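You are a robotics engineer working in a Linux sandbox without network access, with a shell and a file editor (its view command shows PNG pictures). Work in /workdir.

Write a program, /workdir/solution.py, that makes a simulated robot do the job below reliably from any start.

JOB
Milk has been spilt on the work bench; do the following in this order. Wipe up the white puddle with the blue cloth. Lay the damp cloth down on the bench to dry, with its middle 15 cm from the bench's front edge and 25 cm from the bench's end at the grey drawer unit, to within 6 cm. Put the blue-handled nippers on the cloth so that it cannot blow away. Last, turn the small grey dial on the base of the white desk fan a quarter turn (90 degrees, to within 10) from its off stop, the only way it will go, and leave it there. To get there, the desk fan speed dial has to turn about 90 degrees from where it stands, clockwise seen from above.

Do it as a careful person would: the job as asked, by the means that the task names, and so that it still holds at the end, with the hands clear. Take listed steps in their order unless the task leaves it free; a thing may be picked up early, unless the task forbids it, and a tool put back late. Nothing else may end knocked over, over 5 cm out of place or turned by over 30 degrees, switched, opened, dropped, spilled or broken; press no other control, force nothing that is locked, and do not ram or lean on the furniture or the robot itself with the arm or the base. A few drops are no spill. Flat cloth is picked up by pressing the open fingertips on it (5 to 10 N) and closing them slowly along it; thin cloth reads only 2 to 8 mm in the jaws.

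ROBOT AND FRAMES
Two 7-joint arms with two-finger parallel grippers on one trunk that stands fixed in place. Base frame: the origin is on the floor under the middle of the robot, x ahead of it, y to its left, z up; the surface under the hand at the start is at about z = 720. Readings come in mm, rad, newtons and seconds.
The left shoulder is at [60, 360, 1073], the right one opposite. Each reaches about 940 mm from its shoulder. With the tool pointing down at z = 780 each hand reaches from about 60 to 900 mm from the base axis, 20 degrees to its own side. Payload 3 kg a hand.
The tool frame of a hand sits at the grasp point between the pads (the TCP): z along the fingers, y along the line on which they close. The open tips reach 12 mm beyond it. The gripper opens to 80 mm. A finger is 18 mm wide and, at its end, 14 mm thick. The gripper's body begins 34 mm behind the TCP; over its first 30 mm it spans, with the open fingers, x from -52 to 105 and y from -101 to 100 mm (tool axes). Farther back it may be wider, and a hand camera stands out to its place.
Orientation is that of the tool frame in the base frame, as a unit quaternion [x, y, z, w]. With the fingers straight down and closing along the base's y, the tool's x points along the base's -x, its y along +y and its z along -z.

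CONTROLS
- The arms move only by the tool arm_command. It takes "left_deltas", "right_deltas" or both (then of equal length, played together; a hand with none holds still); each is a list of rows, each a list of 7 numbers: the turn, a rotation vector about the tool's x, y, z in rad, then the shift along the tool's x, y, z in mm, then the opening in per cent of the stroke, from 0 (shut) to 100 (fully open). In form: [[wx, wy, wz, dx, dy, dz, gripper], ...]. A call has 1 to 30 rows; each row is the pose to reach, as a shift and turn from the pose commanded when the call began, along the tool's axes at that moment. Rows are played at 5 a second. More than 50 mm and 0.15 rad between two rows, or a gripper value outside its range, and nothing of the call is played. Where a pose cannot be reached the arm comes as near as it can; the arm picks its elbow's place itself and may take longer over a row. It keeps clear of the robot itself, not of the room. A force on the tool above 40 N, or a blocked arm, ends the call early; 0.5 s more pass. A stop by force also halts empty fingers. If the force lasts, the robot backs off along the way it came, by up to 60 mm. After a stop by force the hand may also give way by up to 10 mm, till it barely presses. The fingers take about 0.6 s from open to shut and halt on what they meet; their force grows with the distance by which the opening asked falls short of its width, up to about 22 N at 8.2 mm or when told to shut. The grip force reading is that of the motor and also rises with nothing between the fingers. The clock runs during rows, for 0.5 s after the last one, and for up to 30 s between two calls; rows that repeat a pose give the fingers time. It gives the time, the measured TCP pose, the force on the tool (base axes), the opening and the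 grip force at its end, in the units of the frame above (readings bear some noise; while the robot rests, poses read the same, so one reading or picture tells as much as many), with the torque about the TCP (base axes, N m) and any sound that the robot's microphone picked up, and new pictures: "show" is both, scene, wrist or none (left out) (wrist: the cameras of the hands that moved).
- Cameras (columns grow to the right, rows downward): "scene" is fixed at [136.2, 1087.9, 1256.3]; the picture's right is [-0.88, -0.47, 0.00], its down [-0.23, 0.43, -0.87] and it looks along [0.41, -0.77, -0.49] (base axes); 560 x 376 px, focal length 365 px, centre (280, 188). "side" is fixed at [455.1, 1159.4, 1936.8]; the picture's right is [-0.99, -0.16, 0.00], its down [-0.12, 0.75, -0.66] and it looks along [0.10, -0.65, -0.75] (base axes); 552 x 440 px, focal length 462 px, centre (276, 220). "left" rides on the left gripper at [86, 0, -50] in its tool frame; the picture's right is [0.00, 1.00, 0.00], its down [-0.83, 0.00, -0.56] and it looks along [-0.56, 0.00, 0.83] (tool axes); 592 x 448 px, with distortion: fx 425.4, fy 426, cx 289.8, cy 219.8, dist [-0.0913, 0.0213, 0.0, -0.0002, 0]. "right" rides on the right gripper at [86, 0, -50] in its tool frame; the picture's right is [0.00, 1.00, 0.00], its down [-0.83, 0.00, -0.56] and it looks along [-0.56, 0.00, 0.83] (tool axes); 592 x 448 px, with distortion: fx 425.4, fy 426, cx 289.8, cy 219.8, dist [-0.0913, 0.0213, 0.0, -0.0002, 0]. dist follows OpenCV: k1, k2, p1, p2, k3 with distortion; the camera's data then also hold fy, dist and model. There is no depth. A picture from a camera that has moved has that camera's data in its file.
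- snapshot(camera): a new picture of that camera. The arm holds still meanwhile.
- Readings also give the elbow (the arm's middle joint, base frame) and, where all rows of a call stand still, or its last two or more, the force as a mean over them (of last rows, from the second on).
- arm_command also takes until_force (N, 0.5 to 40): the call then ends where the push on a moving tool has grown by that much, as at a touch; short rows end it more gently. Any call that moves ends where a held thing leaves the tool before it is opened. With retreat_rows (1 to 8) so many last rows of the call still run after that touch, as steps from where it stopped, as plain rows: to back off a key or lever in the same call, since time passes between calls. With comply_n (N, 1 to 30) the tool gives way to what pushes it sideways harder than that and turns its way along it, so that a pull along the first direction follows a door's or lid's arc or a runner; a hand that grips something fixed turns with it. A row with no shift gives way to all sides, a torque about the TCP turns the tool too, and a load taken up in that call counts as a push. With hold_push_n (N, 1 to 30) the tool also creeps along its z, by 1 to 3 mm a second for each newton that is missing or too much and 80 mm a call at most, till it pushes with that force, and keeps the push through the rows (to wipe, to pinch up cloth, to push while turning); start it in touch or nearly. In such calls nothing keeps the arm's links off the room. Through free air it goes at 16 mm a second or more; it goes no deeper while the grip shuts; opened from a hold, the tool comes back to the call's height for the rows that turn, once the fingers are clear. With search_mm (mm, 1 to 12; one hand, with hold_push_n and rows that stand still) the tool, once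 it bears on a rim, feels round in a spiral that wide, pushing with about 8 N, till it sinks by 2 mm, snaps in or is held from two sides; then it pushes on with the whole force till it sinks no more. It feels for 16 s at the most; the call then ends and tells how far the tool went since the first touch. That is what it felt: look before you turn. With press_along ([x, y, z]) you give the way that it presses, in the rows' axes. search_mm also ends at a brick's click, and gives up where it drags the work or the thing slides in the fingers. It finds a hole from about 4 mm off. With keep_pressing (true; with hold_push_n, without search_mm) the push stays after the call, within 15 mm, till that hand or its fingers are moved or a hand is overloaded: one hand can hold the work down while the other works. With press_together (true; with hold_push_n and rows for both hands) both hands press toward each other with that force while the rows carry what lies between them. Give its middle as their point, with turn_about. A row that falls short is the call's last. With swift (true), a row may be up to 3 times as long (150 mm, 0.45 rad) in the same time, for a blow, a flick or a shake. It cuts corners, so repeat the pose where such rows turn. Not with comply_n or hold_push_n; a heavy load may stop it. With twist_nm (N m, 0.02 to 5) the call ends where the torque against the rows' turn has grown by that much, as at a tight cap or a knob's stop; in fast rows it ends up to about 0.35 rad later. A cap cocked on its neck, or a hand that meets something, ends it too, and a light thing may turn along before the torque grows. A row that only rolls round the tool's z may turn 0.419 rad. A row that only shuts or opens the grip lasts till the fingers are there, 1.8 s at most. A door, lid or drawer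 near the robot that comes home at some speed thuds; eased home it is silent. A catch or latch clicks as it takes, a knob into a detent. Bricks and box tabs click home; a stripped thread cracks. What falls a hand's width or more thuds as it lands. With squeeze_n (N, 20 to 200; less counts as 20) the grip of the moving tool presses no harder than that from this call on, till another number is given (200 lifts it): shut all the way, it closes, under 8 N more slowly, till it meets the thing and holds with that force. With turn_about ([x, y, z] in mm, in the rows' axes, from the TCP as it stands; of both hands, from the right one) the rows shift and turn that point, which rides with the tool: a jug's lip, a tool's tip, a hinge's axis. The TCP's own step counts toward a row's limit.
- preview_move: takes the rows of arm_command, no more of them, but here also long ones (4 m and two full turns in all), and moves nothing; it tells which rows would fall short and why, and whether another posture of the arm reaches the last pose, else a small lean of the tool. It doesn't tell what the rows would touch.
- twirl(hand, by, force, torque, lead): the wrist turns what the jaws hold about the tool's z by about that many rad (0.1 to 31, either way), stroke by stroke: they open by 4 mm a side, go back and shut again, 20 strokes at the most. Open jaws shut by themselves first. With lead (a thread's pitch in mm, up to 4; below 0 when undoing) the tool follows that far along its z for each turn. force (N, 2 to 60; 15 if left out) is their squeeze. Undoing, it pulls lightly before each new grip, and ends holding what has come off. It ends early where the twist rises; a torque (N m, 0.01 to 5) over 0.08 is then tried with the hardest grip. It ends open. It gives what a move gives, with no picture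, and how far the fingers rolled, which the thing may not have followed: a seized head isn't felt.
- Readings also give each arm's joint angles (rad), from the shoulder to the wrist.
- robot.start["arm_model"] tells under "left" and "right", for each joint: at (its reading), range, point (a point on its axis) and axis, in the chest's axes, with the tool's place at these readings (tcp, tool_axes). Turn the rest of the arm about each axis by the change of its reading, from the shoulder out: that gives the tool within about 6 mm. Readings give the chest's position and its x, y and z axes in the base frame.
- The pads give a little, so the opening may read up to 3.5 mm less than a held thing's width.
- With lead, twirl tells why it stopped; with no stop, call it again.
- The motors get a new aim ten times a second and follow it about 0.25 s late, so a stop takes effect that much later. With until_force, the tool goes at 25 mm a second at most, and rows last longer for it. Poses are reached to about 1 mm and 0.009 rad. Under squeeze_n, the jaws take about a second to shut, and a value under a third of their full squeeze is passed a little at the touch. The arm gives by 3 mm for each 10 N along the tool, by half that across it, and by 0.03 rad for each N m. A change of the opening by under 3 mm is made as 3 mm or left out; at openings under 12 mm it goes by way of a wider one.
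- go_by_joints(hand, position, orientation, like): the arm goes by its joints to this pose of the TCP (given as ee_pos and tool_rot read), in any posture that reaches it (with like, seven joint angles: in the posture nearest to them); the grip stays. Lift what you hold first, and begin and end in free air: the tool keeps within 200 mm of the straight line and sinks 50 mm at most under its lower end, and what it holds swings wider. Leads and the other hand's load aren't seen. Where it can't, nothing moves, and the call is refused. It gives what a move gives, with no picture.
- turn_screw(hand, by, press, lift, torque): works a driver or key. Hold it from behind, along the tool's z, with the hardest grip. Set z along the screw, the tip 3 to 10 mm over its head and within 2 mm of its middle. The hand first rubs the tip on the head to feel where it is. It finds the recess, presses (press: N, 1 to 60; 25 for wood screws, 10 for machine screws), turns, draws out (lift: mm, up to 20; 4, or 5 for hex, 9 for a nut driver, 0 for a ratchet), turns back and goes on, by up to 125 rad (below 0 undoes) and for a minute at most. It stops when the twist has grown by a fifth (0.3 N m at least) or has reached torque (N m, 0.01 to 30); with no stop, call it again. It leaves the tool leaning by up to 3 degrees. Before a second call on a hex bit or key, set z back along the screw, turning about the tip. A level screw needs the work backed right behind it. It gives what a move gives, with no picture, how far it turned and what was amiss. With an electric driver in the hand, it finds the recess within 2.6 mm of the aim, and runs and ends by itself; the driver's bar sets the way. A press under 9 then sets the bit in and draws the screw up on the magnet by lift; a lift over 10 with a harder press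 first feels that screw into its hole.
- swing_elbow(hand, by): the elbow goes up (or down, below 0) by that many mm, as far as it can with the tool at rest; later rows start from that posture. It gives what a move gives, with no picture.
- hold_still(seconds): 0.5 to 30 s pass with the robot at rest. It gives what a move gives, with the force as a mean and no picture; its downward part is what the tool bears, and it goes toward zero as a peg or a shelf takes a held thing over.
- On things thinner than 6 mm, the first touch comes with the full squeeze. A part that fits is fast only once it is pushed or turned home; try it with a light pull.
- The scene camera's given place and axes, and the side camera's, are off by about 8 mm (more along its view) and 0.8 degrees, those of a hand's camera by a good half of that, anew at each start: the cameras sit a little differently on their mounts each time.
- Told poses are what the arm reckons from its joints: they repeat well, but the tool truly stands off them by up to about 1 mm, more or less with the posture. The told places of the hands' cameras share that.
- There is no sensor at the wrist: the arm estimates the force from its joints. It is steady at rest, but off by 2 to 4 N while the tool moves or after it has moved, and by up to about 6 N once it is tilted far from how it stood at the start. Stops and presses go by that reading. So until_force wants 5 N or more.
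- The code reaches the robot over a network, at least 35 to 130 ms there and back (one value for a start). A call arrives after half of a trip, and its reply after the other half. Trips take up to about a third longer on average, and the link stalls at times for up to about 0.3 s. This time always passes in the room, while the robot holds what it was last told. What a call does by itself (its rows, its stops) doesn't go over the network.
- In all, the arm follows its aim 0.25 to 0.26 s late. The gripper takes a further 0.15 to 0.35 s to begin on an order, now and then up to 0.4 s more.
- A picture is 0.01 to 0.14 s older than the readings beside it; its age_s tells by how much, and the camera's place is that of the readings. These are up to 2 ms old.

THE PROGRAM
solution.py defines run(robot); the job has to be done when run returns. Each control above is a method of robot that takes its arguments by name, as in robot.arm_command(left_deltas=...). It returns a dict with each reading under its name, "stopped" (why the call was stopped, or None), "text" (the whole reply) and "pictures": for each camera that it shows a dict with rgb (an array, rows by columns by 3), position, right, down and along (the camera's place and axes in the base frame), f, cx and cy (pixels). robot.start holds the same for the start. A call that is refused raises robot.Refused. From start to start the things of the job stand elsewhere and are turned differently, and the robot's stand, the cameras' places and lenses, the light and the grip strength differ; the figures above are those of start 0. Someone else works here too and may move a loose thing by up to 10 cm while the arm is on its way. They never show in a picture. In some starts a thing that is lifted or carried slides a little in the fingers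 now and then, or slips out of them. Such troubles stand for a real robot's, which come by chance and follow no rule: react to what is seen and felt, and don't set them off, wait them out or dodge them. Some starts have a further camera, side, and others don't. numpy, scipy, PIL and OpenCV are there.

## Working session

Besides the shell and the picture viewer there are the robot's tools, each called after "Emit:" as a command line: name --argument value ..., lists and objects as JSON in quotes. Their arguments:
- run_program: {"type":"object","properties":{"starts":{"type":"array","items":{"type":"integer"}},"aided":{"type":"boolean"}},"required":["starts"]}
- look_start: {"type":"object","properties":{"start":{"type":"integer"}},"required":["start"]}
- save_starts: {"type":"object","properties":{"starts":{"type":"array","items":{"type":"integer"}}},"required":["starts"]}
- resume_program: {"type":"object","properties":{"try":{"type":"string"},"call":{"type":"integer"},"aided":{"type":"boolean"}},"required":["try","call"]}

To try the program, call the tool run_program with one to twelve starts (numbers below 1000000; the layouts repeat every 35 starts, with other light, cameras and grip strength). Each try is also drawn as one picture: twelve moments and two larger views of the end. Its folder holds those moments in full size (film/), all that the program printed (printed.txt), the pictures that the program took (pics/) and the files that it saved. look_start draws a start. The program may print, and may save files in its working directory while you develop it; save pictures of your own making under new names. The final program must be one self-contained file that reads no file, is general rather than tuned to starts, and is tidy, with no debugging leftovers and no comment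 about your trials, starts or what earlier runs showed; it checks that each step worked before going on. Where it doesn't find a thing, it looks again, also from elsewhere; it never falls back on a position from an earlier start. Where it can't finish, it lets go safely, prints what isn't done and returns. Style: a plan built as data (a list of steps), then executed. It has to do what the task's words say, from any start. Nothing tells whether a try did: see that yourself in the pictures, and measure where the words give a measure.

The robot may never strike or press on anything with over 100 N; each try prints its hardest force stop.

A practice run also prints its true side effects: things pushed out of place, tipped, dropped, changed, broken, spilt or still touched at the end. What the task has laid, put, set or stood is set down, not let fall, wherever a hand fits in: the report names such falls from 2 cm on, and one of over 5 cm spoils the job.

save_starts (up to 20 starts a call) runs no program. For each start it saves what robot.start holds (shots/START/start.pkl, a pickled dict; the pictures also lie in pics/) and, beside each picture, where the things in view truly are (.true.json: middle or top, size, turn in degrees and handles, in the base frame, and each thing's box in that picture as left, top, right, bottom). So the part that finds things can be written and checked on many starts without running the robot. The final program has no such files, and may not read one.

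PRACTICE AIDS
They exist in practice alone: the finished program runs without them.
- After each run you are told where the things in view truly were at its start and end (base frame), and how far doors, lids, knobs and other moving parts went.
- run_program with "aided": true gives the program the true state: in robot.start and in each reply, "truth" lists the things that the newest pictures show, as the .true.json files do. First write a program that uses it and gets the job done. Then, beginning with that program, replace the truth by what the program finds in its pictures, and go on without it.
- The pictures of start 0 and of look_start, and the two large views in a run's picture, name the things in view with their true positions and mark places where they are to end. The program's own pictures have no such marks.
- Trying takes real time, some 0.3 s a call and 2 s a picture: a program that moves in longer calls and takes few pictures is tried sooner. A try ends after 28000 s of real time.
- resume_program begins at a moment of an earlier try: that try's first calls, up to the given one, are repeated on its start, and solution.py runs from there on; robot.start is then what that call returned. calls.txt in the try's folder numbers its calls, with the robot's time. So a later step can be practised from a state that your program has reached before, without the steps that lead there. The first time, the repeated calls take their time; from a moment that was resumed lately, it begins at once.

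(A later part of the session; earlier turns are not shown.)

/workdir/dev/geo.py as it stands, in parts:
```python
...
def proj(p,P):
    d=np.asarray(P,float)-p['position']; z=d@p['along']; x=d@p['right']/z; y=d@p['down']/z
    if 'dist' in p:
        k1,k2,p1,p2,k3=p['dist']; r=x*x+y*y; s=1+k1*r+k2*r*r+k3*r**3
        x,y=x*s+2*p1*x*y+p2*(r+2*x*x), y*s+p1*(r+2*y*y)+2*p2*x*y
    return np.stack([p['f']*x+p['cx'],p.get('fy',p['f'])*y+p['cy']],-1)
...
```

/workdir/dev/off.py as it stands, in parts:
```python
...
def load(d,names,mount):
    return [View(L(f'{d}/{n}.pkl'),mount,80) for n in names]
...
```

Emit:
run_program --starts '[299,300,303,305,306,307,308,311,312,313,314,290]'

```text
start 299: the program ran to its end; ended at 314 s after 189 calls; force stops 0; side effects: none; picture: runs/033_start299/film.png
truly, at the start (base frame, mm): microfibre cloth middle [503.0, 248.0, 723.0], its own corners [[403.0, 351.0, 725.0], [398.0, 154.0, 723.0], [596.0, 148.0, 723.0], [602.0, 345.0, 724.0]], 100% lying open; bare front of the bench top [325.0, 130.0, 720.0], turned -90.0 degrees; blue end nippers middle [486.0, -263.0, 725.0], turned -96.0 degrees; desk fan speed dial middle [785.0, -300.0, 767.0], turned to 0.0 degrees (shut 0.0, open 120.0); handle of the blue end nippers middle [466.0, -263.0, 725.0], turned to 15.0 degrees (shut 0.0, open 15.0); desk fan vanes middle [813.0, -300.0, 985.0], turned to 0.0 degrees (shut 0.0, open 180.0); single runner middle [600.0, 70.0, 742.0], turned -90.0 degrees; white tub middle [700.0, -10.0, 753.0], turned -90.0 degrees; single runner middle [600.0, 25.0, 742.0], turned -70.0 degrees; parts scale tare button middle [784.0, 165.0, 739.0], slid to -0.0 (shut 0.0, open 2.0); single notch middle [555.0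, 70.0, 726.0], turned -90.0 degrees; single runner middle [600.0, -20.0, 742.0], turned -50.0 degrees; spare end of the long tie wire middle [477.0, -96.0, 720.0], turned to 0.0 degrees (shut -130.0, open 130.0); single notch middle [555.0, 25.0, 726.0], turned -75.0 degrees; green tub middle [670.0, -140.0, 753.0], turned -90.0 degrees; single notch middle [555.0, -20.0, 726.0], turned -60.0 degrees
truly, at the end (base frame, mm): microfibre cloth middle [345.0, -203.0, 723.0], its own corners [[243.0, -102.0, 725.0], [244.0, -299.0, 723.0], [440.0, -301.0, 723.0], [441.0, -103.0, 724.0]], 100% lying open; bare front of the bench top [325.0, 130.0, 720.0], turned -90.0 degrees; blue end nippers middle [354.0, -203.0, 730.0], turned -87.0 degrees; desk fan speed dial middle [785.0, -300.0, 767.0], turned to 90.2 degrees (shut 0.0, open 120.0); hand brush middle [560.0, -870.0, 929.0], turned -90.0 degrees
truly, parts that move: desk fan speed dial turns from 0 (shut) to 120 (open) degrees: 0 at the start, 0 to 90.3 on the way, 90.2 at the end; handle of the blue end nippers turns from 0 (shut) to 15 (open) degrees: 15 at the start, 15 to 15 on the way, 15 at the end; desk fan vanes turns from 0 (shut) to 180 (open) degrees: 0 at the start, 0 to 36645 on the way, 36645 at the end; parts scale tare button slides from 0 (shut) to 2 (open) mm: -0 at the start, -0 to -0 on the way, -0 at the end; spare end of the long tie wire turns from -130 (shut) to 130 (open) degrees: 0 at the start, 0 to 0 on the way, 0 at the end; spare end of the long tie wire turns from -130 (shut) to 130 (open) degrees: 0 at the start, 0 to 0 on the way, 0 at the end; spare end of the long tie wire turns from -130 (shut) to 130 (open) degrees: 0 at the start, 0 to 0 on the way, 0 at the end; spare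 end of the long tie wire turns from -130 (shut) to 130 (open) degrees: 0 at the start, 0 to 0 on the way, 0 at the end
The dial stands at 0 degrees.
The dial stands at 92 degrees.
All done.

start 300: the program ran to its end; ended at 287 s after 173 calls; force stops 0; side effects: none; picture: runs/033_start300/film.png
truly, at the start (base frame, mm): microfibre cloth middle [553.0, 298.0, 723.0], its own corners [[453.0, 401.0, 725.0], [448.0, 204.0, 723.0], [646.0, 198.0, 723.0], [652.0, 395.0, 724.0]], 100% lying open; bare front of the bench top [375.0, 180.0, 720.0], turned -90.0 degrees; blue end nippers middle [631.0, -200.0, 725.0], turned 168.0 degrees; desk fan speed dial middle [835.0, -250.0, 767.0], turned to 0.0 degrees (shut 0.0, open 120.0); spare end of the long tie wire middle [525.0, 121.0, 720.0], turned to 0.0 degrees (shut -130.0, open 130.0); spare end of the long tie wire middle [545.0, 121.0, 720.0], turned to 0.0 degrees (shut -130.0, open 130.0); spare end of the long tie wire middle [565.0, 121.0, 720.0], turned to 0.0 degrees (shut -130.0, open 130.0); spare end of the long tie wire middle [525.0, 104.0, 720.0], turned to -0.0 degrees (shut -130.0, open 130.0); spare end of the long tie wire middle [545.0, 104.0, 720.0], turned to -0.0 degrees (shut -130.0, open 130.0); single notch middle [605.0, 120.0, 726.0], turned -90.0 degrees; spare end of the long tie wire middle [526.0, 86.0, 720.0], turned 91.0 degrees; spare end of the long tie wire middle [546.0, 86.0, 720.0], turned 91.0 degrees; single runner middle [650.0, 120.0, 742.0], turned -90.0 degrees; single notch middle [605.0, 75.0, 726.0], turned -75.0 degrees; handle of the blue end nippers middle [634.0, -181.0, 725.0], turned to 15.0 degrees (shut 0.0, open 15.0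); single runner middle [650.0, 75.0, 742.0], turned -70.0 degrees
truly, at the end (base frame, mm): microfibre cloth middle [397.0, -151.0, 723.0], its own corners [[298.0, -48.0, 725.0], [294.0, -246.0, 723.0], [490.0, -251.0, 723.0], [496.0, -54.0, 724.0]], 100% lying open; bare front of the bench top [375.0, 180.0, 720.0], turned -90.0 degrees; blue end nippers middle [396.0, -159.0, 730.0], turned -176.0 degrees; desk fan speed dial middle [836.0, -247.0, 767.0], turned to 89.8 degrees (shut 0.0, open 120.0); hand brush middle [610.0, -820.0, 929.0], turned -90.0 degrees
truly, parts that move: desk fan speed dial turns from 0 (shut) to 120 (open) degrees: 0 at the start, 0 to 89.8 on the way, 89.8 at the end; spare end of the long tie wire turns from -130 (shut) to 130 (open) degrees: 0 at the start, 0 to 0 on the way, 0 at the end; spare end of the long tie wire turns from -130 (shut) to 130 (open) degrees: 0 at the start, 0 to 0 on the way, 0 at the end; spare end of the long tie wire turns from -130 (shut) to 130 (open) degrees: 0 at the start, 0 to 0 on the way, 0 at the end; spare end of the long tie wire turns from -130 (shut) to 130 (open) degrees: -0 at the start, -0 to -0 on the way, -0 at the end; spare end of the long tie wire turns from -130 (shut) to 130 (open) degrees: -0 at the start, -0 to -0 on the way, -0 at the end; handle of the blue end nippers turns from 0 (shut) to 15 (open) degrees: 15 at the start, 15 to 15 on the way, 15 at the end; spare end of the long tie wire turns from -130 (shut) to 130 (open) degrees: 0 at the start, 0 to 0 on the way, 0 at the end
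The dial stands at 0 degrees.
The dial stands at 90 degrees.
All done.

start 303: the program ran to its end; ended at 335 s after 190 calls; force stops 0; side effects: none; picture: runs/033_start303/film.png
truly, at the start (base frame, mm): microfibre cloth middle [553.0, 198.0, 723.0], its own corners [[453.0, 301.0, 725.0], [448.0, 104.0, 723.0], [646.0, 98.0, 723.0], [652.0, 295.0, 724.0]], 100% lying open; bare front of the bench top [375.0, 80.0, 720.0], turned -90.0 degrees; blue end nippers middle [537.0, -237.0, 725.0], turned -36.0 degrees; desk fan speed dial middle [835.0, -350.0, 767.0], turned to 0.0 degrees (shut 0.0, open 120.0); handle of the blue end nippers middle [527.0, -254.0, 725.0], turned to 15.0 degrees (shut 0.0, open 15.0); single runner middle [650.0, 20.0, 742.0], turned -90.0 degrees; single notch middle [605.0, 20.0, 726.0], turned -90.0 degrees; spare end of the long tie wire middle [565.0, 21.0, 720.0], turned to 0.0 degrees (shut -130.0, open 130.0); spare end of the long tie wire middle [545.0, 21.0, 720.0], turned to 0.0 degrees (shut -130.0, open 130.0); spare end of the long tie wire middle [525.0, 21.0, 720.0], turned to 0.0 degrees (shut -130.0, open 130.0); spare end of the long tie wire middle [545.0, 4.0, 720.0], turned to -0.0 degrees (shut -130.0, open 130.0); desk fan vanes middle [863.0, -350.0, 985.0], turned to 0.0 degrees (shut 0.0, open 180.0); spare end of the long tie wire middle [525.0, 4.0, 720.0], turned to -0.0 degrees (shut -130.0, open 130.0); spare end of the long tie wire middle [527.0, -146.0, 720.0], turned to 0.0 degrees (shut -130.0, open 130.0); single runner middle [650.0, -25.0, 742.0], turned -70.0 degrees; single notch middle [605.0, -25.0, 726.0], turned -75.0 degrees
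truly, at the end (base frame, mm): microfibre cloth middle [398.0, -250.0, 723.0], its own corners [[297.0, -148.0, 725.0], [296.0, -345.0, 723.0], [492.0, -349.0, 723.0], [496.0, -152.0, 724.0]], 100% lying open; bare front of the bench top [375.0, 80.0, 720.0], turned -90.0 degrees; blue end nippers middle [400.0, -243.0, 730.0], turned -41.0 degrees; desk fan speed dial middle [834.0, -351.0, 767.0], turned to 91.5 degrees (shut 0.0, open 120.0); handle of the blue end nippers middle [388.0, -259.0, 730.0], turned to 15.0 degrees (shut 0.0, open 15.0)
truly, parts that move: desk fan speed dial turns from 0 (shut) to 120 (open) degrees: 0 at the start, 0 to 91.5 on the way, 91.5 at the end; handle of the blue end nippers turns from 0 (shut) to 15 (open) degrees: 15 at the start, 15 to 15 on the way, 15 at the end; spare end of the long tie wire turns from -130 (shut) to 130 (open) degrees: 0 at the start, 0 to 0 on the way, 0 at the end; spare end of the long tie wire turns from -130 (shut) to 130 (open) degrees: 0 at the start, 0 to 0 on the way, 0 at the end; spare end of the long tie wire turns from -130 (shut) to 130 (open) degrees: 0 at the start, 0 to 0 on the way, 0 at the end; spare end of the long tie wire turns from -130 (shut) to 130 (open) degrees: -0 at the start, -0 to -0 on the way, -0 at the end; desk fan vanes turns from 0 (shut) to 180 (open) degrees: 0 at the start, 0 to 37101.3 on the way, 37101.3 at the end; spare end of the long tie wire turns from -130 (shut) to 130 (open) degrees: -0 at the start, -0 to -0 on the way, -0 at the end
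The dial stands at 0 degrees.
The dial stands at 93 degrees.
All done.

start 305: the program ran to its end; ended at 323 s after 193 calls; force stops 0; side effects: none; picture: runs/033_start305/film.png
truly, at the start (base frame, mm): microfibre cloth middle [502.0, 98.0, 723.0], its own corners [[403.0, 202.0, 725.0], [398.0, 5.0, 723.0], [596.0, -2.0, 723.0], [602.0, 195.0, 724.0]], 100% lying open; bare front of the bench top [325.0, -20.0, 720.0], turned -90.0 degrees; blue end nippers middle [355.0, -392.0, 725.0], turned -106.0 degrees; desk fan speed dial middle [785.0, -450.0, 767.0], turned to 0.0 degrees (shut 0.0, open 120.0); handle of the blue end nippers middle [335.0, -388.0, 725.0], turned to 15.0 degrees (shut 0.0, open 15.0); spare end of the long tie wire middle [497.0, -246.0, 720.0], turned to 0.0 degrees (shut -130.0, open 130.0); spare end of the long tie wire middle [477.0, -229.0, 720.0], turned to 0.0 degrees (shut -130.0, open 130.0); spare end of the long tie wire middle [477.0, -211.0, 720.0], turned -89.0 degrees; spare end of the long tie wire middle [517.0, -211.0, 720.0], turned -89.0 degrees; desk fan vanes middle [813.0, -450.0, 985.0], turned to 0.0 degrees (shut 0.0, open 180.0); spare end of the long tie wire middle [475.0, -79.0, 720.0], turned to 0.0 degrees (shut -130.0, open 130.0); green tub middle [670.0, -290.0, 753.0], turned -90.0 degrees; single notch middle [555.0, -170.0, 726.0], turned -60.0 degrees; spare end of the long tie wire middle [495.0, -96.0, 720.0], turned to -0.0 degrees (shut -130.0, open 130.0); single notch middle [555.0, -80.0, 726.0], turned -90.0 degrees; single runner middle [600.0, -170.0, 742.0], turned -50.0 degrees
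truly, at the end (base frame, mm): microfibre cloth middle [349.0, -349.0, 723.0], its own corners [[248.0, -249.0, 725.0], [248.0, -446.0, 723.0], [444.0, -448.0, 723.0], [446.0, -250.0, 724.0]], 100% lying open; bare front of the bench top [325.0, -20.0, 720.0], turned -90.0 degrees; blue end nippers middle [357.0, -350.0, 730.0], turned -109.0 degrees; desk fan speed dial middle [784.0, -449.0, 767.0], turned to 90.0 degrees (shut 0.0, open 120.0); handle of the blue end nippers middle [338.0, -345.0, 730.0], turned to 15.0 degrees (shut 0.0, open 15.0); umbrella handle middle [637.0, 491.0, 732.0], turned -177.0 degrees
truly, parts that move: desk fan speed dial turns from 0 (shut) to 120 (open) degrees: 0 at the start, 0 to 90 on the way, 90 at the end; handle of the blue end nippers turns from 0 (shut) to 15 (open) degrees: 15 at the start, 15 to 15 on the way, 15 at the end; spare end of the long tie wire turns from -130 (shut) to 130 (open) degrees: 0 at the start, 0 to 0 on the way, 0 at the end; spare end of the long tie wire turns from -130 (shut) to 130 (open) degrees: 0 at the start, 0 to 0 on the way, 0 at the end; desk fan vanes turns from 0 (shut) to 180 (open) degrees: 0 at the start, 0 to 39426 on the way, 39426 at the end; spare end of the long tie wire turns from -130 (shut) to 130 (open) degrees: 0 at the start, 0 to 0 on the way, 0 at the end; spare end of the long tie wire turns from -130 (shut) to 130 (open) degrees: -0 at the start, -0 to -0 on the way, -0 at the end; parts scale tare button slides from 0 (shut) to 2 (open) mm: -0 at the start, -0 to -0 on the way, -0 at the end
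The dial stands at 0 degrees.
The dial stands at 92 degrees.
All done.

start 306: the program ran to its end; ended at 299 s after 189 calls; force stops 0; side effects: none; picture: runs/033_start306/film.png
truly, at the start (base frame, mm): microfibre cloth middle [552.0, 248.0, 723.0], its own corners [[453.0, 352.0, 725.0], [448.0, 155.0, 723.0], [646.0, 148.0, 723.0], [652.0, 345.0, 724.0]], 100% lying open; bare front of the bench top [375.0, 130.0, 720.0], turned -90.0 degrees; blue end nippers middle [551.0, -230.0, 725.0], turned 21.0 degrees; desk fan speed dial middle [835.0, -300.0, 767.0], turned to 0.0 degrees (shut 0.0, open 120.0); desk fan vanes middle [863.0, -300.0, 985.0], turned to 0.0 degrees (shut 0.0, open 180.0); single runner middle [650.0, 70.0, 742.0], turned -90.0 degrees; single notch middle [605.0, 70.0, 726.0], turned -90.0 degrees; spare end of the long tie wire middle [545.0, 71.0, 720.0], turned to 0.0 degrees (shut -130.0, open 130.0); spare end of the long tie wire middle [565.0, 71.0, 720.0], turned to 0.0 degrees (shut -130.0, open 130.0); spare end of the long tie wire middle [525.0, 71.0, 720.0], turned to 0.0 degrees (shut -130.0, open 130.0); spare end of the long tie wire middle [525.0, 54.0, 720.0], turned to -0.0 degrees (shut -130.0, open 130.0); handle of the blue end nippers middle [560.0, -248.0, 725.0], turned to 15.0 degrees (shut 0.0, open 15.0); single runner middle [650.0, 25.0, 742.0], turned -70.0 degrees; single notch middle [605.0, 25.0, 726.0], turned -75.0 degrees; single runner middle [650.0, -20.0, 742.0], turned -50.0 degrees; single notch middle [605.0, -20.0, 726.0], turned -60.0 degrees
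truly, at the end (base frame, mm): microfibre cloth middle [397.0, -195.0, 723.0], its own corners [[295.0, -94.0, 725.0], [295.0, -291.0, 723.0], [491.0, -293.0, 723.0], [494.0, -96.0, 724.0]], 100% lying open; bare front of the bench top [375.0, 130.0, 720.0], turned -90.0 degrees; blue end nippers middle [394.0, -186.0, 730.0], turned 23.0 degrees; desk fan speed dial middle [834.0, -299.0, 767.0], turned to 91.1 degrees (shut 0.0, open 120.0)
truly, parts that move: desk fan speed dial turns from 0 (shut) to 120 (open) degrees: 0 at the start, 0 to 91.1 on the way, 91.1 at the end; desk fan vanes turns from 0 (shut) to 180 (open) degrees: 0 at the start, 0 to 36190.8 on the way, 36190.8 at the end; spare end of the long tie wire turns from -130 (shut) to 130 (open) degrees: 0 at the start, 0 to 0 on the way, 0 at the end; spare end of the long tie wire turns from -130 (shut) to 130 (open) degrees: 0 at the start, 0 to 0 on the way, 0 at the end; spare end of the long tie wire turns from -130 (shut) to 130 (open) degrees: 0 at the start, 0 to 0 on the way, 0 at the end; spare end of the long tie wire turns from -130 (shut) to 130 (open) degrees: -0 at the start, -0 to -0 on the way, -0 at the end; handle of the blue end nippers turns from 0 (shut) to 15 (open) degrees: 15 at the start, 15 to 15 on the way, 15 at the end; spare end of the long tie wire turns from -130 (shut) to 130 (open) degrees: 0 at the start, 0 to 0 on the way, 0 at the end
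The dial stands at 0 degrees.
The dial stands at 93 degrees.
All done.

start 307: the program ran to its end; ended at 318 s after 189 calls; force stops 0; side effects: none; picture: runs/033_start307/film.png
truly, at the start (base frame, mm): microfibre cloth middle [503.0, 248.0, 723.0], its own corners [[403.0, 351.0, 725.0], [398.0, 154.0, 723.0], [596.0, 148.0, 723.0], [602.0, 345.0, 724.0]], 100% lying open; bare front of the bench top [325.0, 130.0, 720.0], turned -90.0 degrees; blue end nippers middle [380.0, -149.0, 725.0], turned 48.0 degrees; desk fan speed dial middle [785.0, -300.0, 767.0], turned to 0.0 degrees (shut 0.0, open 120.0); desk fan vanes middle [813.0, -300.0, 985.0], turned to 0.0 degrees (shut 0.0, open 180.0); desk fan middle [855.0, -300.0, 919.0], turned -90.0 degrees; green tub middle [670.0, -140.0, 753.0], turned -90.0 degrees; single runner middle [600.0, 70.0, 742.0], turned -90.0 degrees; single notch middle [555.0, 70.0, 726.0], turned -90.0 degrees; spare end of the long tie wire middle [495.0, 71.0, 720.0], turned to 0.0 degrees (shut -130.0, open 130.0); spare end of the long tie wire middle [475.0, 71.0, 720.0], turned to 0.0 degrees (shut -130.0, open 130.0); spare end of the long tie wire middle [515.0, 54.0, 720.0], turned to -0.0 degrees (shut -130.0, open 130.0); spare end of the long tie wire middle [495.0, 54.0, 720.0], turned to -0.0 degrees (shut -130.0, open 130.0); spare end of the long tie wire middle [475.0, 54.0, 720.0], turned to -0.0 degrees (shut -130.0, open 130.0); single runner middle [600.0, 25.0, 742.0], turned -70.0 degrees; spare end of the long tie wire middle [516.0, 36.0, 720.0], turned 91.0 degrees
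truly, at the end (base frame, mm): microfibre cloth middle [345.0, -194.0, 723.0], its own corners [[242.0, -94.0, 725.0], [245.0, -292.0, 723.0], [442.0, -290.0, 723.0], [440.0, -93.0, 724.0]], 100% lying open; bare front of the bench top [325.0, 130.0, 720.0], turned -90.0 degrees; blue end nippers middle [340.0, -187.0, 730.0], turned 48.0 degrees; desk fan speed dial middle [785.0, -300.0, 767.0], turned to 90.4 degrees (shut 0.0, open 120.0); hand brush middle [560.0, -870.0, 929.0], turned -90.0 degrees; umbrella handle middle [637.0, 640.0, 732.0], turned -177.0 degrees
truly, parts that move: desk fan speed dial turns from 0 (shut) to 120 (open) degrees: 0 at the start, 0 to 90.4 on the way, 90.4 at the end; desk fan vanes turns from 0 (shut) to 180 (open) degrees: 0 at the start, 0 to 38516.3 on the way, 38516.3 at the end; spare end of the long tie wire turns from -130 (shut) to 130 (open) degrees: 0 at the start, 0 to 0 on the way, 0 at the end; spare end of the long tie wire turns from -130 (shut) to 130 (open) degrees: 0 at the start, 0 to 0 on the way, 0 at the end; spare end of the long tie wire turns from -130 (shut) to 130 (open) degrees: -0 at the start, -0 to -0 on the way, -0 at the end; spare end of the long tie wire turns from -130 (shut) to 130 (open) degrees: -0 at the start, -0 to -0 on the way, -0 at the end; spare end of the long tie wire turns from -130 (shut) to 130 (open) degrees: -0 at the start, -0 to -0 on the way, -0 at the end; spare end of the long tie wire turns from -130 (shut) to 130 (open) degrees: 0 at the start, 0 to 0 on the way, 0 at the end
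The dial stands at 0 degrees.
The dial stands at 92 degrees.
All done.

start 308: the program ran to its end; ended at 319 s after 188 calls; force stops 0; side effects: none; picture: runs/033_start308/film.png
truly, at the start (base frame, mm): microfibre cloth middle [552.0, 148.0, 723.0], its own corners [[453.0, 252.0, 725.0], [448.0, 55.0, 723.0], [646.0, 48.0, 723.0], [652.0, 245.0, 724.0]], 100% lying open; bare front of the bench top [375.0, 30.0, 720.0], turned -90.0 degrees; blue end nippers middle [388.0, -375.0, 725.0], turned 68.0 degrees; desk fan speed dial middle [835.0, -400.0, 767.0], turned to 0.0 degrees (shut 0.0, open 120.0); handle of the blue end nippers middle [407.0, -381.0, 725.0], turned to 15.0 degrees (shut 0.0, open 15.0); desk fan vanes middle [863.0, -400.0, 985.0], turned to 0.0 degrees (shut 0.0, open 180.0); spare end of the long tie wire middle [547.0, -179.0, 720.0], turned to 0.0 degrees (shut -130.0, open 130.0); spare end of the long tie wire middle [547.0, -161.0, 720.0], turned -89.0 degrees; green tub middle [720.0, -240.0, 753.0], turned -90.0 degrees; single notch middle [605.0, -120.0, 726.0], turned -60.0 degrees; spare end of the long tie wire middle [546.0, -64.0, 720.0], turned 91.0 degrees; single runner middle [650.0, -120.0, 742.0], turned -50.0 degrees; single notch middle [605.0, -30.0, 726.0], turned -90.0 degrees
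truly, at the end (base frame, mm): microfibre cloth middle [397.0, -300.0, 723.0], its own corners [[295.0, -200.0, 725.0], [297.0, -397.0, 723.0], [493.0, -397.0, 723.0], [493.0, -200.0, 724.0]], 100% lying open; bare front of the bench top [375.0, 30.0, 720.0], turned -90.0 degrees; blue end nippers middle [392.0, -297.0, 730.0], turned 69.0 degrees; desk fan speed dial middle [834.0, -400.0, 767.0], turned to 91.1 degrees (shut 0.0, open 120.0); handle of the blue end nippers middle [411.0, -302.0, 730.0], turned to 15.0 degrees (shut 0.0, open 15.0)
truly, parts that move: desk fan speed dial turns from 0 (shut) to 120 (open) degrees: 0 at the start, 0 to 91.1 on the way, 91.1 at the end; handle of the blue end nippers turns from 0 (shut) to 15 (open) degrees: 15 at the start, 15 to 15 on the way, 15 at the end; desk fan vanes turns from 0 (shut) to 180 (open) degrees: 0 at the start, 0 to 36645.1 on the way, 36645.1 at the end; spare end of the long tie wire turns from -130 (shut) to 130 (open) degrees: 0 at the start, 0 to 0 on the way, 0 at the end; parts scale tare button slides from 0 (shut) to 2 (open) mm: -0 at the start, -0 to -0 on the way, -0 at the end; spare end of the long tie wire turns from -130 (shut) to 130 (open) degrees: 0 at the start, 0 to 0 on the way, 0 at the end; spare end of the long tie wire turns from -130 (shut) to 130 (open) degrees: 0 at the start, 0 to 0 on the way, 0 at the end; spare end of the long tie wire turns from -130 (shut) to 130 (open) degrees: 0 at the start, 0 to 0 on the way, 0 at the end
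The dial stands at 0 degrees.
The dial stands at 93 degrees.
All done.

start 311: the program ran to its end; ended at 286 s after 175 calls; force stops 0; side effects: none; picture: runs/033_start311/film.png
truly, at the start (base frame, mm): microfibre cloth middle [552.0, 248.0, 723.0], its own corners [[453.0, 352.0, 725.0], [448.0, 155.0, 723.0], [646.0, 148.0, 723.0], [652.0, 345.0, 724.0]], 100% lying open; bare front of the bench top [375.0, 130.0, 720.0], turned -90.0 degrees; blue end nippers middle [698.0, -368.0, 725.0], turned 25.0 degrees; desk fan speed dial middle [835.0, -300.0, 767.0], turned to 0.0 degrees (shut 0.0, open 120.0); single runner middle [650.0, 70.0, 742.0], turned -90.0 degrees; single notch middle [605.0, 70.0, 726.0], turned -90.0 degrees; single runner middle [650.0, 25.0, 742.0], turned -70.0 degrees; spare end of the long tie wire middle [565.0, 71.0, 720.0], turned to 0.0 degrees (shut -130.0, open 130.0); handle of the blue end nippers middle [708.0, -385.0, 725.0], turned to 15.0 degrees (shut 0.0, open 15.0); single notch middle [605.0, 25.0, 726.0], turned -75.0 degrees; spare end of the long tie wire middle [545.0, 54.0, 720.0], turned to -0.0 degrees (shut -130.0, open 130.0); spare end of the long tie wire middle [566.0, 36.0, 720.0], turned 91.0 degrees; desk fan vanes middle [863.0, -300.0, 985.0], turned to 0.0 degrees (shut 0.0, open 180.0); single runner middle [650.0, -20.0, 742.0], turned -50.0 degrees; single notch middle [605.0, -20.0, 726.0], turned -60.0 degrees; spare end of the long tie wire middle [547.0, -79.0, 720.0], turned to 0.0 degrees (shut -130.0, open 130.0)
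truly, at the end (base frame, mm): microfibre cloth middle [400.0, -197.0, 723.0], its own corners [[299.0, -95.0, 725.0], [297.0, -292.0, 723.0], [493.0, -297.0, 723.0], [498.0, -100.0, 724.0]], 100% lying open; bare front of the bench top [375.0, 130.0, 720.0], turned -90.0 degrees; blue end nippers middle [398.0, -187.0, 730.0], turned 25.0 degrees; desk fan speed dial middle [834.0, -299.0, 767.0], turned to 90.5 degrees (shut 0.0, open 120.0)
truly, parts that move: desk fan speed dial turns from 0 (shut) to 120 (open) degrees: 0 at the start, 0 to 90.5 on the way, 90.5 at the end; spare end of the long tie wire turns from -130 (shut) to 130 (open) degrees: 0 at the start, 0 to 0 on the way, 0 at the end; handle of the blue end nippers turns from 0 (shut) to 15 (open) degrees: 15 at the start, 15 to 15 on the way, 15 at the end; spare end of the long tie wire turns from -130 (shut) to 130 (open) degrees: -0 at the start, -0 to -0 on the way, -0 at the end; desk fan vanes turns from 0 (shut) to 180 (open) degrees: 0 at the start, 0 to 35179 on the way, 35179 at the end; spare end of the long tie wire turns from -130 (shut) to 130 (open) degrees: 0 at the start, 0 to 0 on the way, 0 at the end; spare end of the long tie wire turns from -130 (shut) to 130 (open) degrees: 0 at the start, 0 to 0 on the way, 0 at the end; spare end of the long tie wire turns from -130 (shut) to 130 (open) degrees: 0 at the start, 0 to 0 on the way, 0 at the end
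The dial stands at 0 degrees.
The dial stands at 92 degrees.
All done.

start 312: the program ran to its end; ended at 300 s after 178 calls; force stops 0; side effects: none; picture: runs/033_start312/film.png
truly, at the start (base frame, mm): microfibre cloth middle [553.0, 248.0, 723.0], its own corners [[453.0, 351.0, 725.0], [448.0, 154.0, 723.0], [646.0, 148.0, 723.0], [652.0, 345.0, 724.0]], 100% lying open; bare front of the bench top [375.0, 130.0, 720.0], turned -90.0 degrees; blue end nippers middle [720.0, -356.0, 725.0], turned -60.0 degrees; desk fan speed dial middle [835.0, -300.0, 767.0], turned to 0.0 degrees (shut 0.0, open 120.0); desk fan vanes middle [863.0, -300.0, 985.0], turned to 0.0 degrees (shut 0.0, open 180.0); single runner middle [650.0, 70.0, 742.0], turned -90.0 degrees; single notch middle [605.0, 70.0, 726.0], turned -90.0 degrees; single runner middle [650.0, 25.0, 742.0], turned -70.0 degrees; single notch middle [605.0, 25.0, 726.0], turned -75.0 degrees; single runner middle [650.0, -20.0, 742.0], turned -50.0 degrees; white tub middle [750.0, -10.0, 753.0], turned -90.0 degrees; single notch middle [605.0, -20.0, 726.0], turned -60.0 degrees; parts scale tare button middle [834.0, 165.0, 739.0], slid to -0.0 (shut 0.0, open 2.0); spare end of the long tie wire middle [547.0, -61.0, 720.0], turned -89.0 degrees; shaft with a handle middle [688.0, 350.0, 728.0], turned -177.0 degrees; spare end of the long tie wire middle [547.0, -79.0, 720.0], turned to 0.0 degrees (shut -130.0, open 130.0)
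truly, at the end (base frame, mm): microfibre cloth middle [398.0, -204.0, 723.0], its own corners [[297.0, -102.0, 725.0], [295.0, -299.0, 723.0], [491.0, -303.0, 723.0], [496.0, -106.0, 724.0]], 100% lying open; bare front of the bench top [375.0, 130.0, 720.0], turned -90.0 degrees; blue end nippers middle [404.0, -199.0, 730.0], turned -63.0 degrees; desk fan speed dial middle [834.0, -301.0, 767.0], turned to 91.0 degrees (shut 0.0, open 120.0)
truly, parts that move: desk fan speed dial turns from 0 (shut) to 120 (open) degrees: 0 at the start, 0 to 91 on the way, 91 at the end; desk fan vanes turns from 0 (shut) to 180 (open) degrees: 0 at the start, 0 to 36291.2 on the way, 36291.2 at the end; parts scale tare button slides from 0 (shut) to 2 (open) mm: -0 at the start, -0 to -0 on the way, -0 at the end; spare end of the long tie wire turns from -130 (shut) to 130 (open) degrees: 0 at the start, 0 to 0 on the way, 0 at the end; handle of the blue end nippers turns from 0 (shut) to 15 (open) degrees: 15 at the start, 15 to 15 on the way, 15 at the end; spare end of the long tie wire turns from -130 (shut) to 130 (open) degrees: 0 at the start, 0 to 0 on the way, 0 at the end; spare end of the long tie wire turns from -130 (shut) to 130 (open) degrees: 0 at the start, 0 to 0 on the way, 0 at the end; spare end of the long tie wire turns from -130 (shut) to 130 (open) degrees: 0 at the start, 0 to 0 on the way, 0 at the end
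The dial stands at 0 degrees.
The dial stands at 91 degrees.
All done.

start 313: the program ran to its end; ended at 298 s after 176 calls; force stops 0; side effects: none; picture: runs/033_start313/film.png
truly, at the start (base frame, mm): microfibre cloth middle [553.0, 148.0, 723.0], its own corners [[453.0, 251.0, 725.0], [448.0, 54.0, 723.0], [646.0, 48.0, 723.0], [652.0, 245.0, 724.0]], 100% lying open; bare front of the bench top [375.0, 30.0, 720.0], turned -90.0 degrees; blue end nippers middle [728.0, -381.0, 725.0], turned -72.0 degrees; desk fan speed dial middle [835.0, -400.0, 767.0], turned to 0.0 degrees (shut 0.0, open 120.0); spare end of the long tie wire middle [527.0, -196.0, 720.0], turned to 0.0 degrees (shut -130.0, open 130.0); spare end of the long tie wire middle [547.0, -196.0, 720.0], turned to 0.0 degrees (shut -130.0, open 130.0); spare end of the long tie wire middle [527.0, -179.0, 720.0], turned to 0.0 degrees (shut -130.0, open 130.0); desk fan vanes middle [863.0, -400.0, 985.0], turned to 0.0 degrees (shut 0.0, open 180.0); handle of the blue end nippers middle [710.0, -389.0, 725.0], turned to 15.0 degrees (shut 0.0, open 15.0); spare end of the long tie wire middle [567.0, -161.0, 720.0], turned -89.0 degrees; green tub middle [720.0, -240.0, 753.0], turned -90.0 degrees; single notch middle [605.0, -30.0, 726.0], turned -90.0 degrees; single notch middle [605.0, -120.0, 726.0], turned -60.0 degrees; single runner middle [650.0, -120.0, 742.0], turned -50.0 degrees; single notch middle [605.0, -75.0, 726.0], turned -75.0 degrees; single runner middle [650.0, -30.0, 742.0], turned -90.0 degrees
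truly, at the end (base frame, mm): microfibre cloth middle [397.0, -300.0, 723.0], its own corners [[294.0, -199.0, 725.0], [296.0, -397.0, 723.0], [492.0, -397.0, 723.0], [493.0, -200.0, 724.0]], 100% lying open; bare front of the bench top [375.0, 30.0, 720.0], turned -90.0 degrees; blue end nippers middle [403.0, -297.0, 730.0], turned -74.0 degrees; desk fan speed dial middle [834.0, -400.0, 767.0], turned to 91.1 degrees (shut 0.0, open 120.0); handle of the blue end nippers middle [384.0, -304.0, 730.0], turned to 15.0 degrees (shut 0.0, open 15.0)
truly, parts that move: desk fan speed dial turns from 0 (shut) to 120 (open) degrees: 0 at the start, 0 to 91.1 on the way, 91.1 at the end; spare end of the long tie wire turns from -130 (shut) to 130 (open) degrees: 0 at the start, 0 to 0 on the way, 0 at the end; spare end of the long tie wire turns from -130 (shut) to 130 (open) degrees: 0 at the start, 0 to 0 on the way, 0 at the end; spare end of the long tie wire turns from -130 (shut) to 130 (open) degrees: 0 at the start, 0 to 0 on the way, 0 at the end; desk fan vanes turns from 0 (shut) to 180 (open) degrees: 0 at the start, 0 to 37556.7 on the way, 37556.7 at the end; handle of the blue end nippers turns from 0 (shut) to 15 (open) degrees: 15 at the start, 15 to 15 on the way, 15 at the end; parts scale tare button slides from 0 (shut) to 2 (open) mm: -0 at the start, -0 to -0 on the way, -0 at the end; spare end of the long tie wire turns from -130 (shut) to 130 (open) degrees: 0 at the start, 0 to 0 on the way, 0 at the end
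The dial stands at 0 degrees.
The dial stands at 93 degrees.
All done.

start 314: the program ran to its end; ended at 300 s after 188 calls; force stops 0; side effects: none; picture: runs/033_start314/film.png
truly, at the start (base frame, mm): microfibre cloth middle [553.0, 248.0, 723.0], its own corners [[453.0, 351.0, 725.0], [448.0, 154.0, 723.0], [646.0, 148.0, 723.0], [652.0, 345.0, 724.0]], 100% lying open; bare front of the bench top [375.0, 130.0, 720.0], turned -90.0 degrees; blue end nippers middle [474.0, -328.0, 725.0], turned 79.0 degrees; desk fan speed dial middle [835.0, -300.0, 767.0], turned to 0.0 degrees (shut 0.0, open 120.0); desk fan vanes middle [863.0, -300.0, 985.0], turned to 0.0 degrees (shut 0.0, open 180.0); handle of the blue end nippers middle [493.0, -331.0, 725.0], turned to 15.0 degrees (shut 0.0, open 15.0); single runner middle [650.0, 70.0, 742.0], turned -90.0 degrees; single notch middle [605.0, 70.0, 726.0], turned -90.0 degrees; spare end of the long tie wire middle [565.0, 71.0, 720.0], turned to 0.0 degrees (shut -130.0, open 130.0); spare end of the long tie wire middle [545.0, 71.0, 720.0], turned to 0.0 degrees (shut -130.0, open 130.0); spare end of the long tie wire middle [565.0, 54.0, 720.0], turned to -0.0 degrees (shut -130.0, open 130.0); spare end of the long tie wire middle [545.0, 54.0, 720.0], turned to -0.0 degrees (shut -130.0, open 130.0); single runner middle [650.0, 25.0, 742.0], turned -70.0 degrees; shaft with a handle middle [688.0, 350.0, 728.0], turned -177.0 degrees; green tub middle [720.0, -140.0, 753.0], turned -90.0 degrees; single notch middle [605.0, 25.0, 726.0], turned -75.0 degrees
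truly, at the end (base frame, mm): microfibre cloth middle [393.0, -200.0, 723.0], its own corners [[291.0, -99.0, 725.0], [291.0, -296.0, 723.0], [487.0, -298.0, 723.0], [489.0, -100.0, 724.0]], 100% lying open; bare front of the bench top [375.0, 130.0, 720.0], turned -90.0 degrees; blue end nippers middle [386.0, -196.0, 730.0], turned 80.0 degrees; desk fan speed dial middle [834.0, -300.0, 767.0], turned to 90.4 degrees (shut 0.0, open 120.0)
truly, parts that move: desk fan speed dial turns from 0 (shut) to 120 (open) degrees: 0 at the start, 0 to 90.4 on the way, 90.4 at the end; desk fan vanes turns from 0 (shut) to 180 (open) degrees: 0 at the start, 0 to 36393.8 on the way, 36393.8 at the end; handle of the blue end nippers turns from 0 (shut) to 15 (open) degrees: 15 at the start, 15 to 15 on the way, 15 at the end; spare end of the long tie wire turns from -130 (shut) to 130 (open) degrees: 0 at the start, 0 to 0 on the way, 0 at the end; spare end of the long tie wire turns from -130 (shut) to 130 (open) degrees: 0 at the start, 0 to 0 on the way, 0 at the end; spare end of the long tie wire turns from -130 (shut) to 130 (open) degrees: -0 at the start, -0 to -0 on the way, -0 at the end; spare end of the long tie wire turns from -130 (shut) to 130 (open) degrees: -0 at the start, -0 to -0 on the way, -0 at the end; spare end of the long tie wire turns from -130 (shut) to 130 (open) degrees: 0 at the start, 0 to 0 on the way, 0 at the end
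The dial stands at 0 degrees.
The dial stands at 92 degrees.
All done.

start 290: the program ran to its end; ended at 300 s after 178 calls; force stops 0; side effects: none; picture: runs/033_start290/film.png
truly, at the start (base frame, mm): microfibre cloth middle [503.0, 398.0, 723.0], its own corners [[403.0, 501.0, 725.0], [398.0, 304.0, 723.0], [596.0, 298.0, 723.0], [602.0, 495.0, 724.0]], 100% lying open; bare front of the bench top [325.0, 280.0, 720.0], turned -90.0 degrees; blue end nippers middle [638.0, -149.0, 725.0], turned 93.0 degrees; desk fan speed dial middle [785.0, -150.0, 767.0], turned to 0.0 degrees (shut 0.0, open 120.0); desk fan vanes middle [813.0, -150.0, 985.0], turned to 0.0 degrees (shut 0.0, open 180.0); single runner middle [600.0, 220.0, 742.0], turned -90.0 degrees; single notch middle [555.0, 220.0, 726.0], turned -90.0 degrees; spare end of the long tie wire middle [515.0, 221.0, 720.0], turned to 0.0 degrees (shut -130.0, open 130.0); handle of the blue end nippers middle [657.0, -146.0, 725.0], turned to 15.0 degrees (shut 0.0, open 15.0); spare end of the long tie wire middle [495.0, 221.0, 720.0], turned to 0.0 degrees (shut -130.0, open 130.0); spare end of the long tie wire middle [475.0, 221.0, 720.0], turned to 0.0 degrees (shut -130.0, open 130.0); spare end of the long tie wire middle [515.0, 204.0, 720.0], turned to -0.0 degrees (shut -130.0, open 130.0); spare end of the long tie wire middle [495.0, 204.0, 720.0], turned to -0.0 degrees (shut -130.0, open 130.0); single runner middle [600.0, 175.0, 742.0], turned -70.0 degrees; spare end of the long tie wire middle [475.0, 204.0, 720.0], turned to -0.0 degrees (shut -130.0, open 130.0); single notch middle [555.0, 175.0, 726.0], turned -75.0 degrees
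truly, at the end (base frame, mm): microfibre cloth middle [346.0, -62.0, 723.0], its own corners [[248.0, 41.0, 725.0], [242.0, -156.0, 723.0], [438.0, -163.0, 723.0], [446.0, 34.0, 724.0]], 100% lying open; bare front of the bench top [325.0, 280.0, 720.0], turned -90.0 degrees; blue end nippers middle [343.0, -62.0, 730.0], turned 94.0 degrees; desk fan speed dial middle [783.0, -150.0, 767.0], turned to 91.5 degrees (shut 0.0, open 120.0); hand brush middle [560.0, -720.0, 929.0], turned -90.0 degrees; shaft with a handle middle [638.0, 500.0, 728.0], turned -177.0 degrees
truly, parts that move: desk fan speed dial turns from 0 (shut) to 120 (open) degrees: 0 at the start, 0 to 91.5 on the way, 91.5 at the end; desk fan vanes turns from 0 (shut) to 180 (open) degrees: 0 at the start, 0 to 37655.8 on the way, 37655.8 at the end; spare end of the long tie wire turns from -130 (shut) to 130 (open) degrees: 0 at the start, 0 to 0 on the way, 0 at the end; handle of the blue end nippers turns from 0 (shut) to 15 (open) degrees: 15 at the start, 15 to 15 on the way, 15 at the end; spare end of the long tie wire turns from -130 (shut) to 130 (open) degrees: 0 at the start, 0 to 0 on the way, 0 at the end; spare end of the long tie wire turns from -130 (shut) to 130 (open) degrees: 0 at the start, 0 to 0 on the way, 0 at the end; spare end of the long tie wire turns from -130 (shut) to 130 (open) degrees: -0 at the start, -0 to -0 on the way, -0 at the end; spare end of the long tie wire turns from -130 (shut) to 130 (open) degrees: -0 at the start, -0 to -0 on the way, -0 at the end
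The dial stands at 0 degrees.
The dial stands at 92 degrees.
All done.
```

```bash
cd /workdir; cat > /tmp/m.py <<'E'
import glob,json,cv2,numpy as np,sys
sys.path.insert(0,'/workdir/dev')
from geo import proj
tiles=[]
for d in sorted(glob.glob('runs/03[23]_*')):
    s=int(d.split('start')[1]); T=json.load(open(f'shots/{s%35}/pics/000_scene.true.json'))['things']
    top=[t for t in T if t['name'].startswith('bare')][0]['top']; c=np.array([top[0]+25,top[1]-130,720.])
    g=np.arange(-110,111,1.6); P=c+np.stack(np.meshgrid(-g,-g,[0],indexing='ij'),-1)[:,:,0]
    ims=[]
    for f in sorted(glob.glob(d+'/pics/*.json')):
        p=json.load(open(f)); name=f.split('_')[-1][:-5]
        if name not in('left','right') or f.split('/')[-1].startswith('000'): continue
        p={k:(np.array(v) if isinstance(v,list) else v) for k,v in p.items()}
        u=proj(p,c)
        if (c-p['position'])@p['along']>0 and 150<u[0]<440 and 130<u[1]<380 and p['position'][2]>1050:
            im=cv2.remap(cv2.imread(f[:-5]+'.png'),proj(p,P).astype(np.float32),None,cv2.INTER_LINEAR)
            m=im[40:100,40:100].astype(int); ims.append((im,((m[...,0]-m[...,2])>15).mean()))
    bare=[im for im,b in ims if b<0.05]
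    t=np.hstack([bare[0],bare[-1]]); cv2.putText(t,str(s),(3,14),0,0.5,(0,255,255),1); tiles.append(np.pad(t,((2,2),(4,4),(0,0))))
cv2.imwrite('view/milk.png',np.vstack([np.hstack(tiles[k:k+4]) for k in range(0,24,4)]))
E
python3 /tmp/m.py; md5sum solution.py runs/033_start290/solution.py runs/032_start281/solution.py
```

```text
d15b8d1938749f135ba7e2ae4282c0f7  solution.py
d15b8d1938749f135ba7e2ae4282c0f7  runs/033_start290/solution.py
d15b8d1938749f135ba7e2ae4282c0f7  runs/032_start281/solution.py
```

View /workdir/view/milk.png

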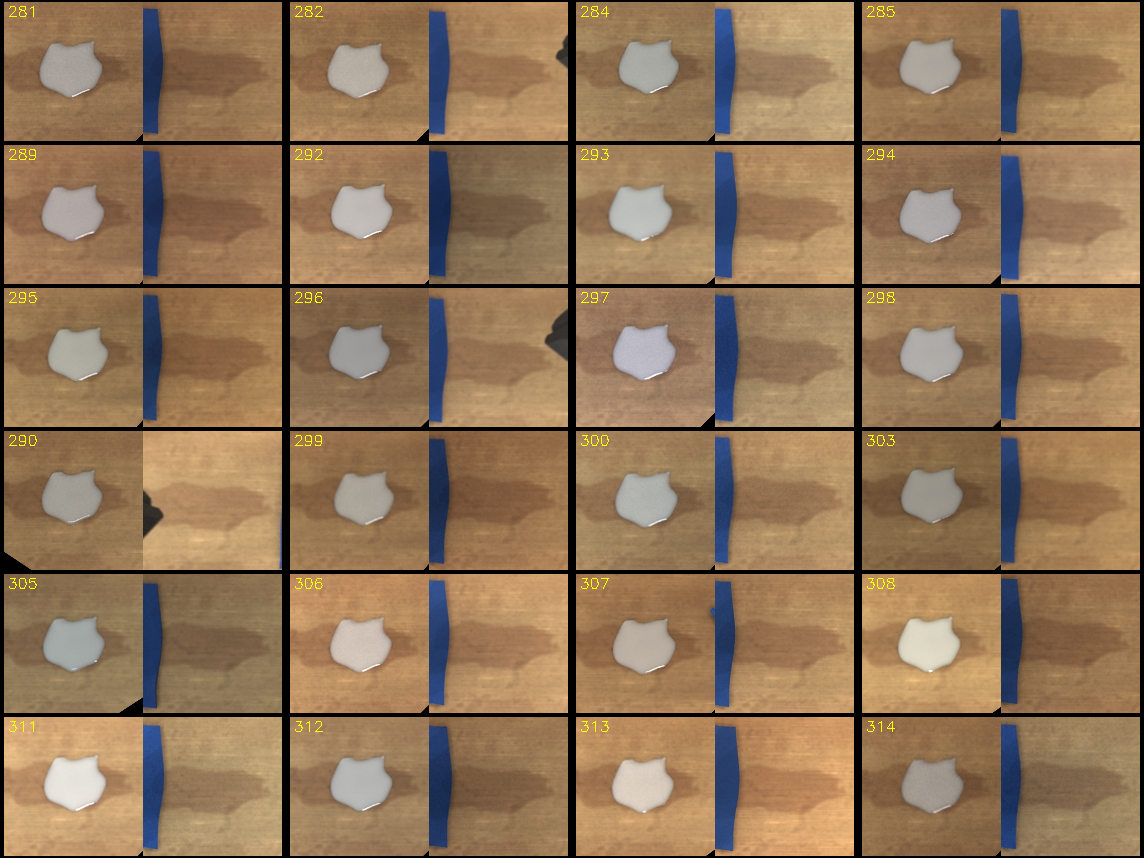

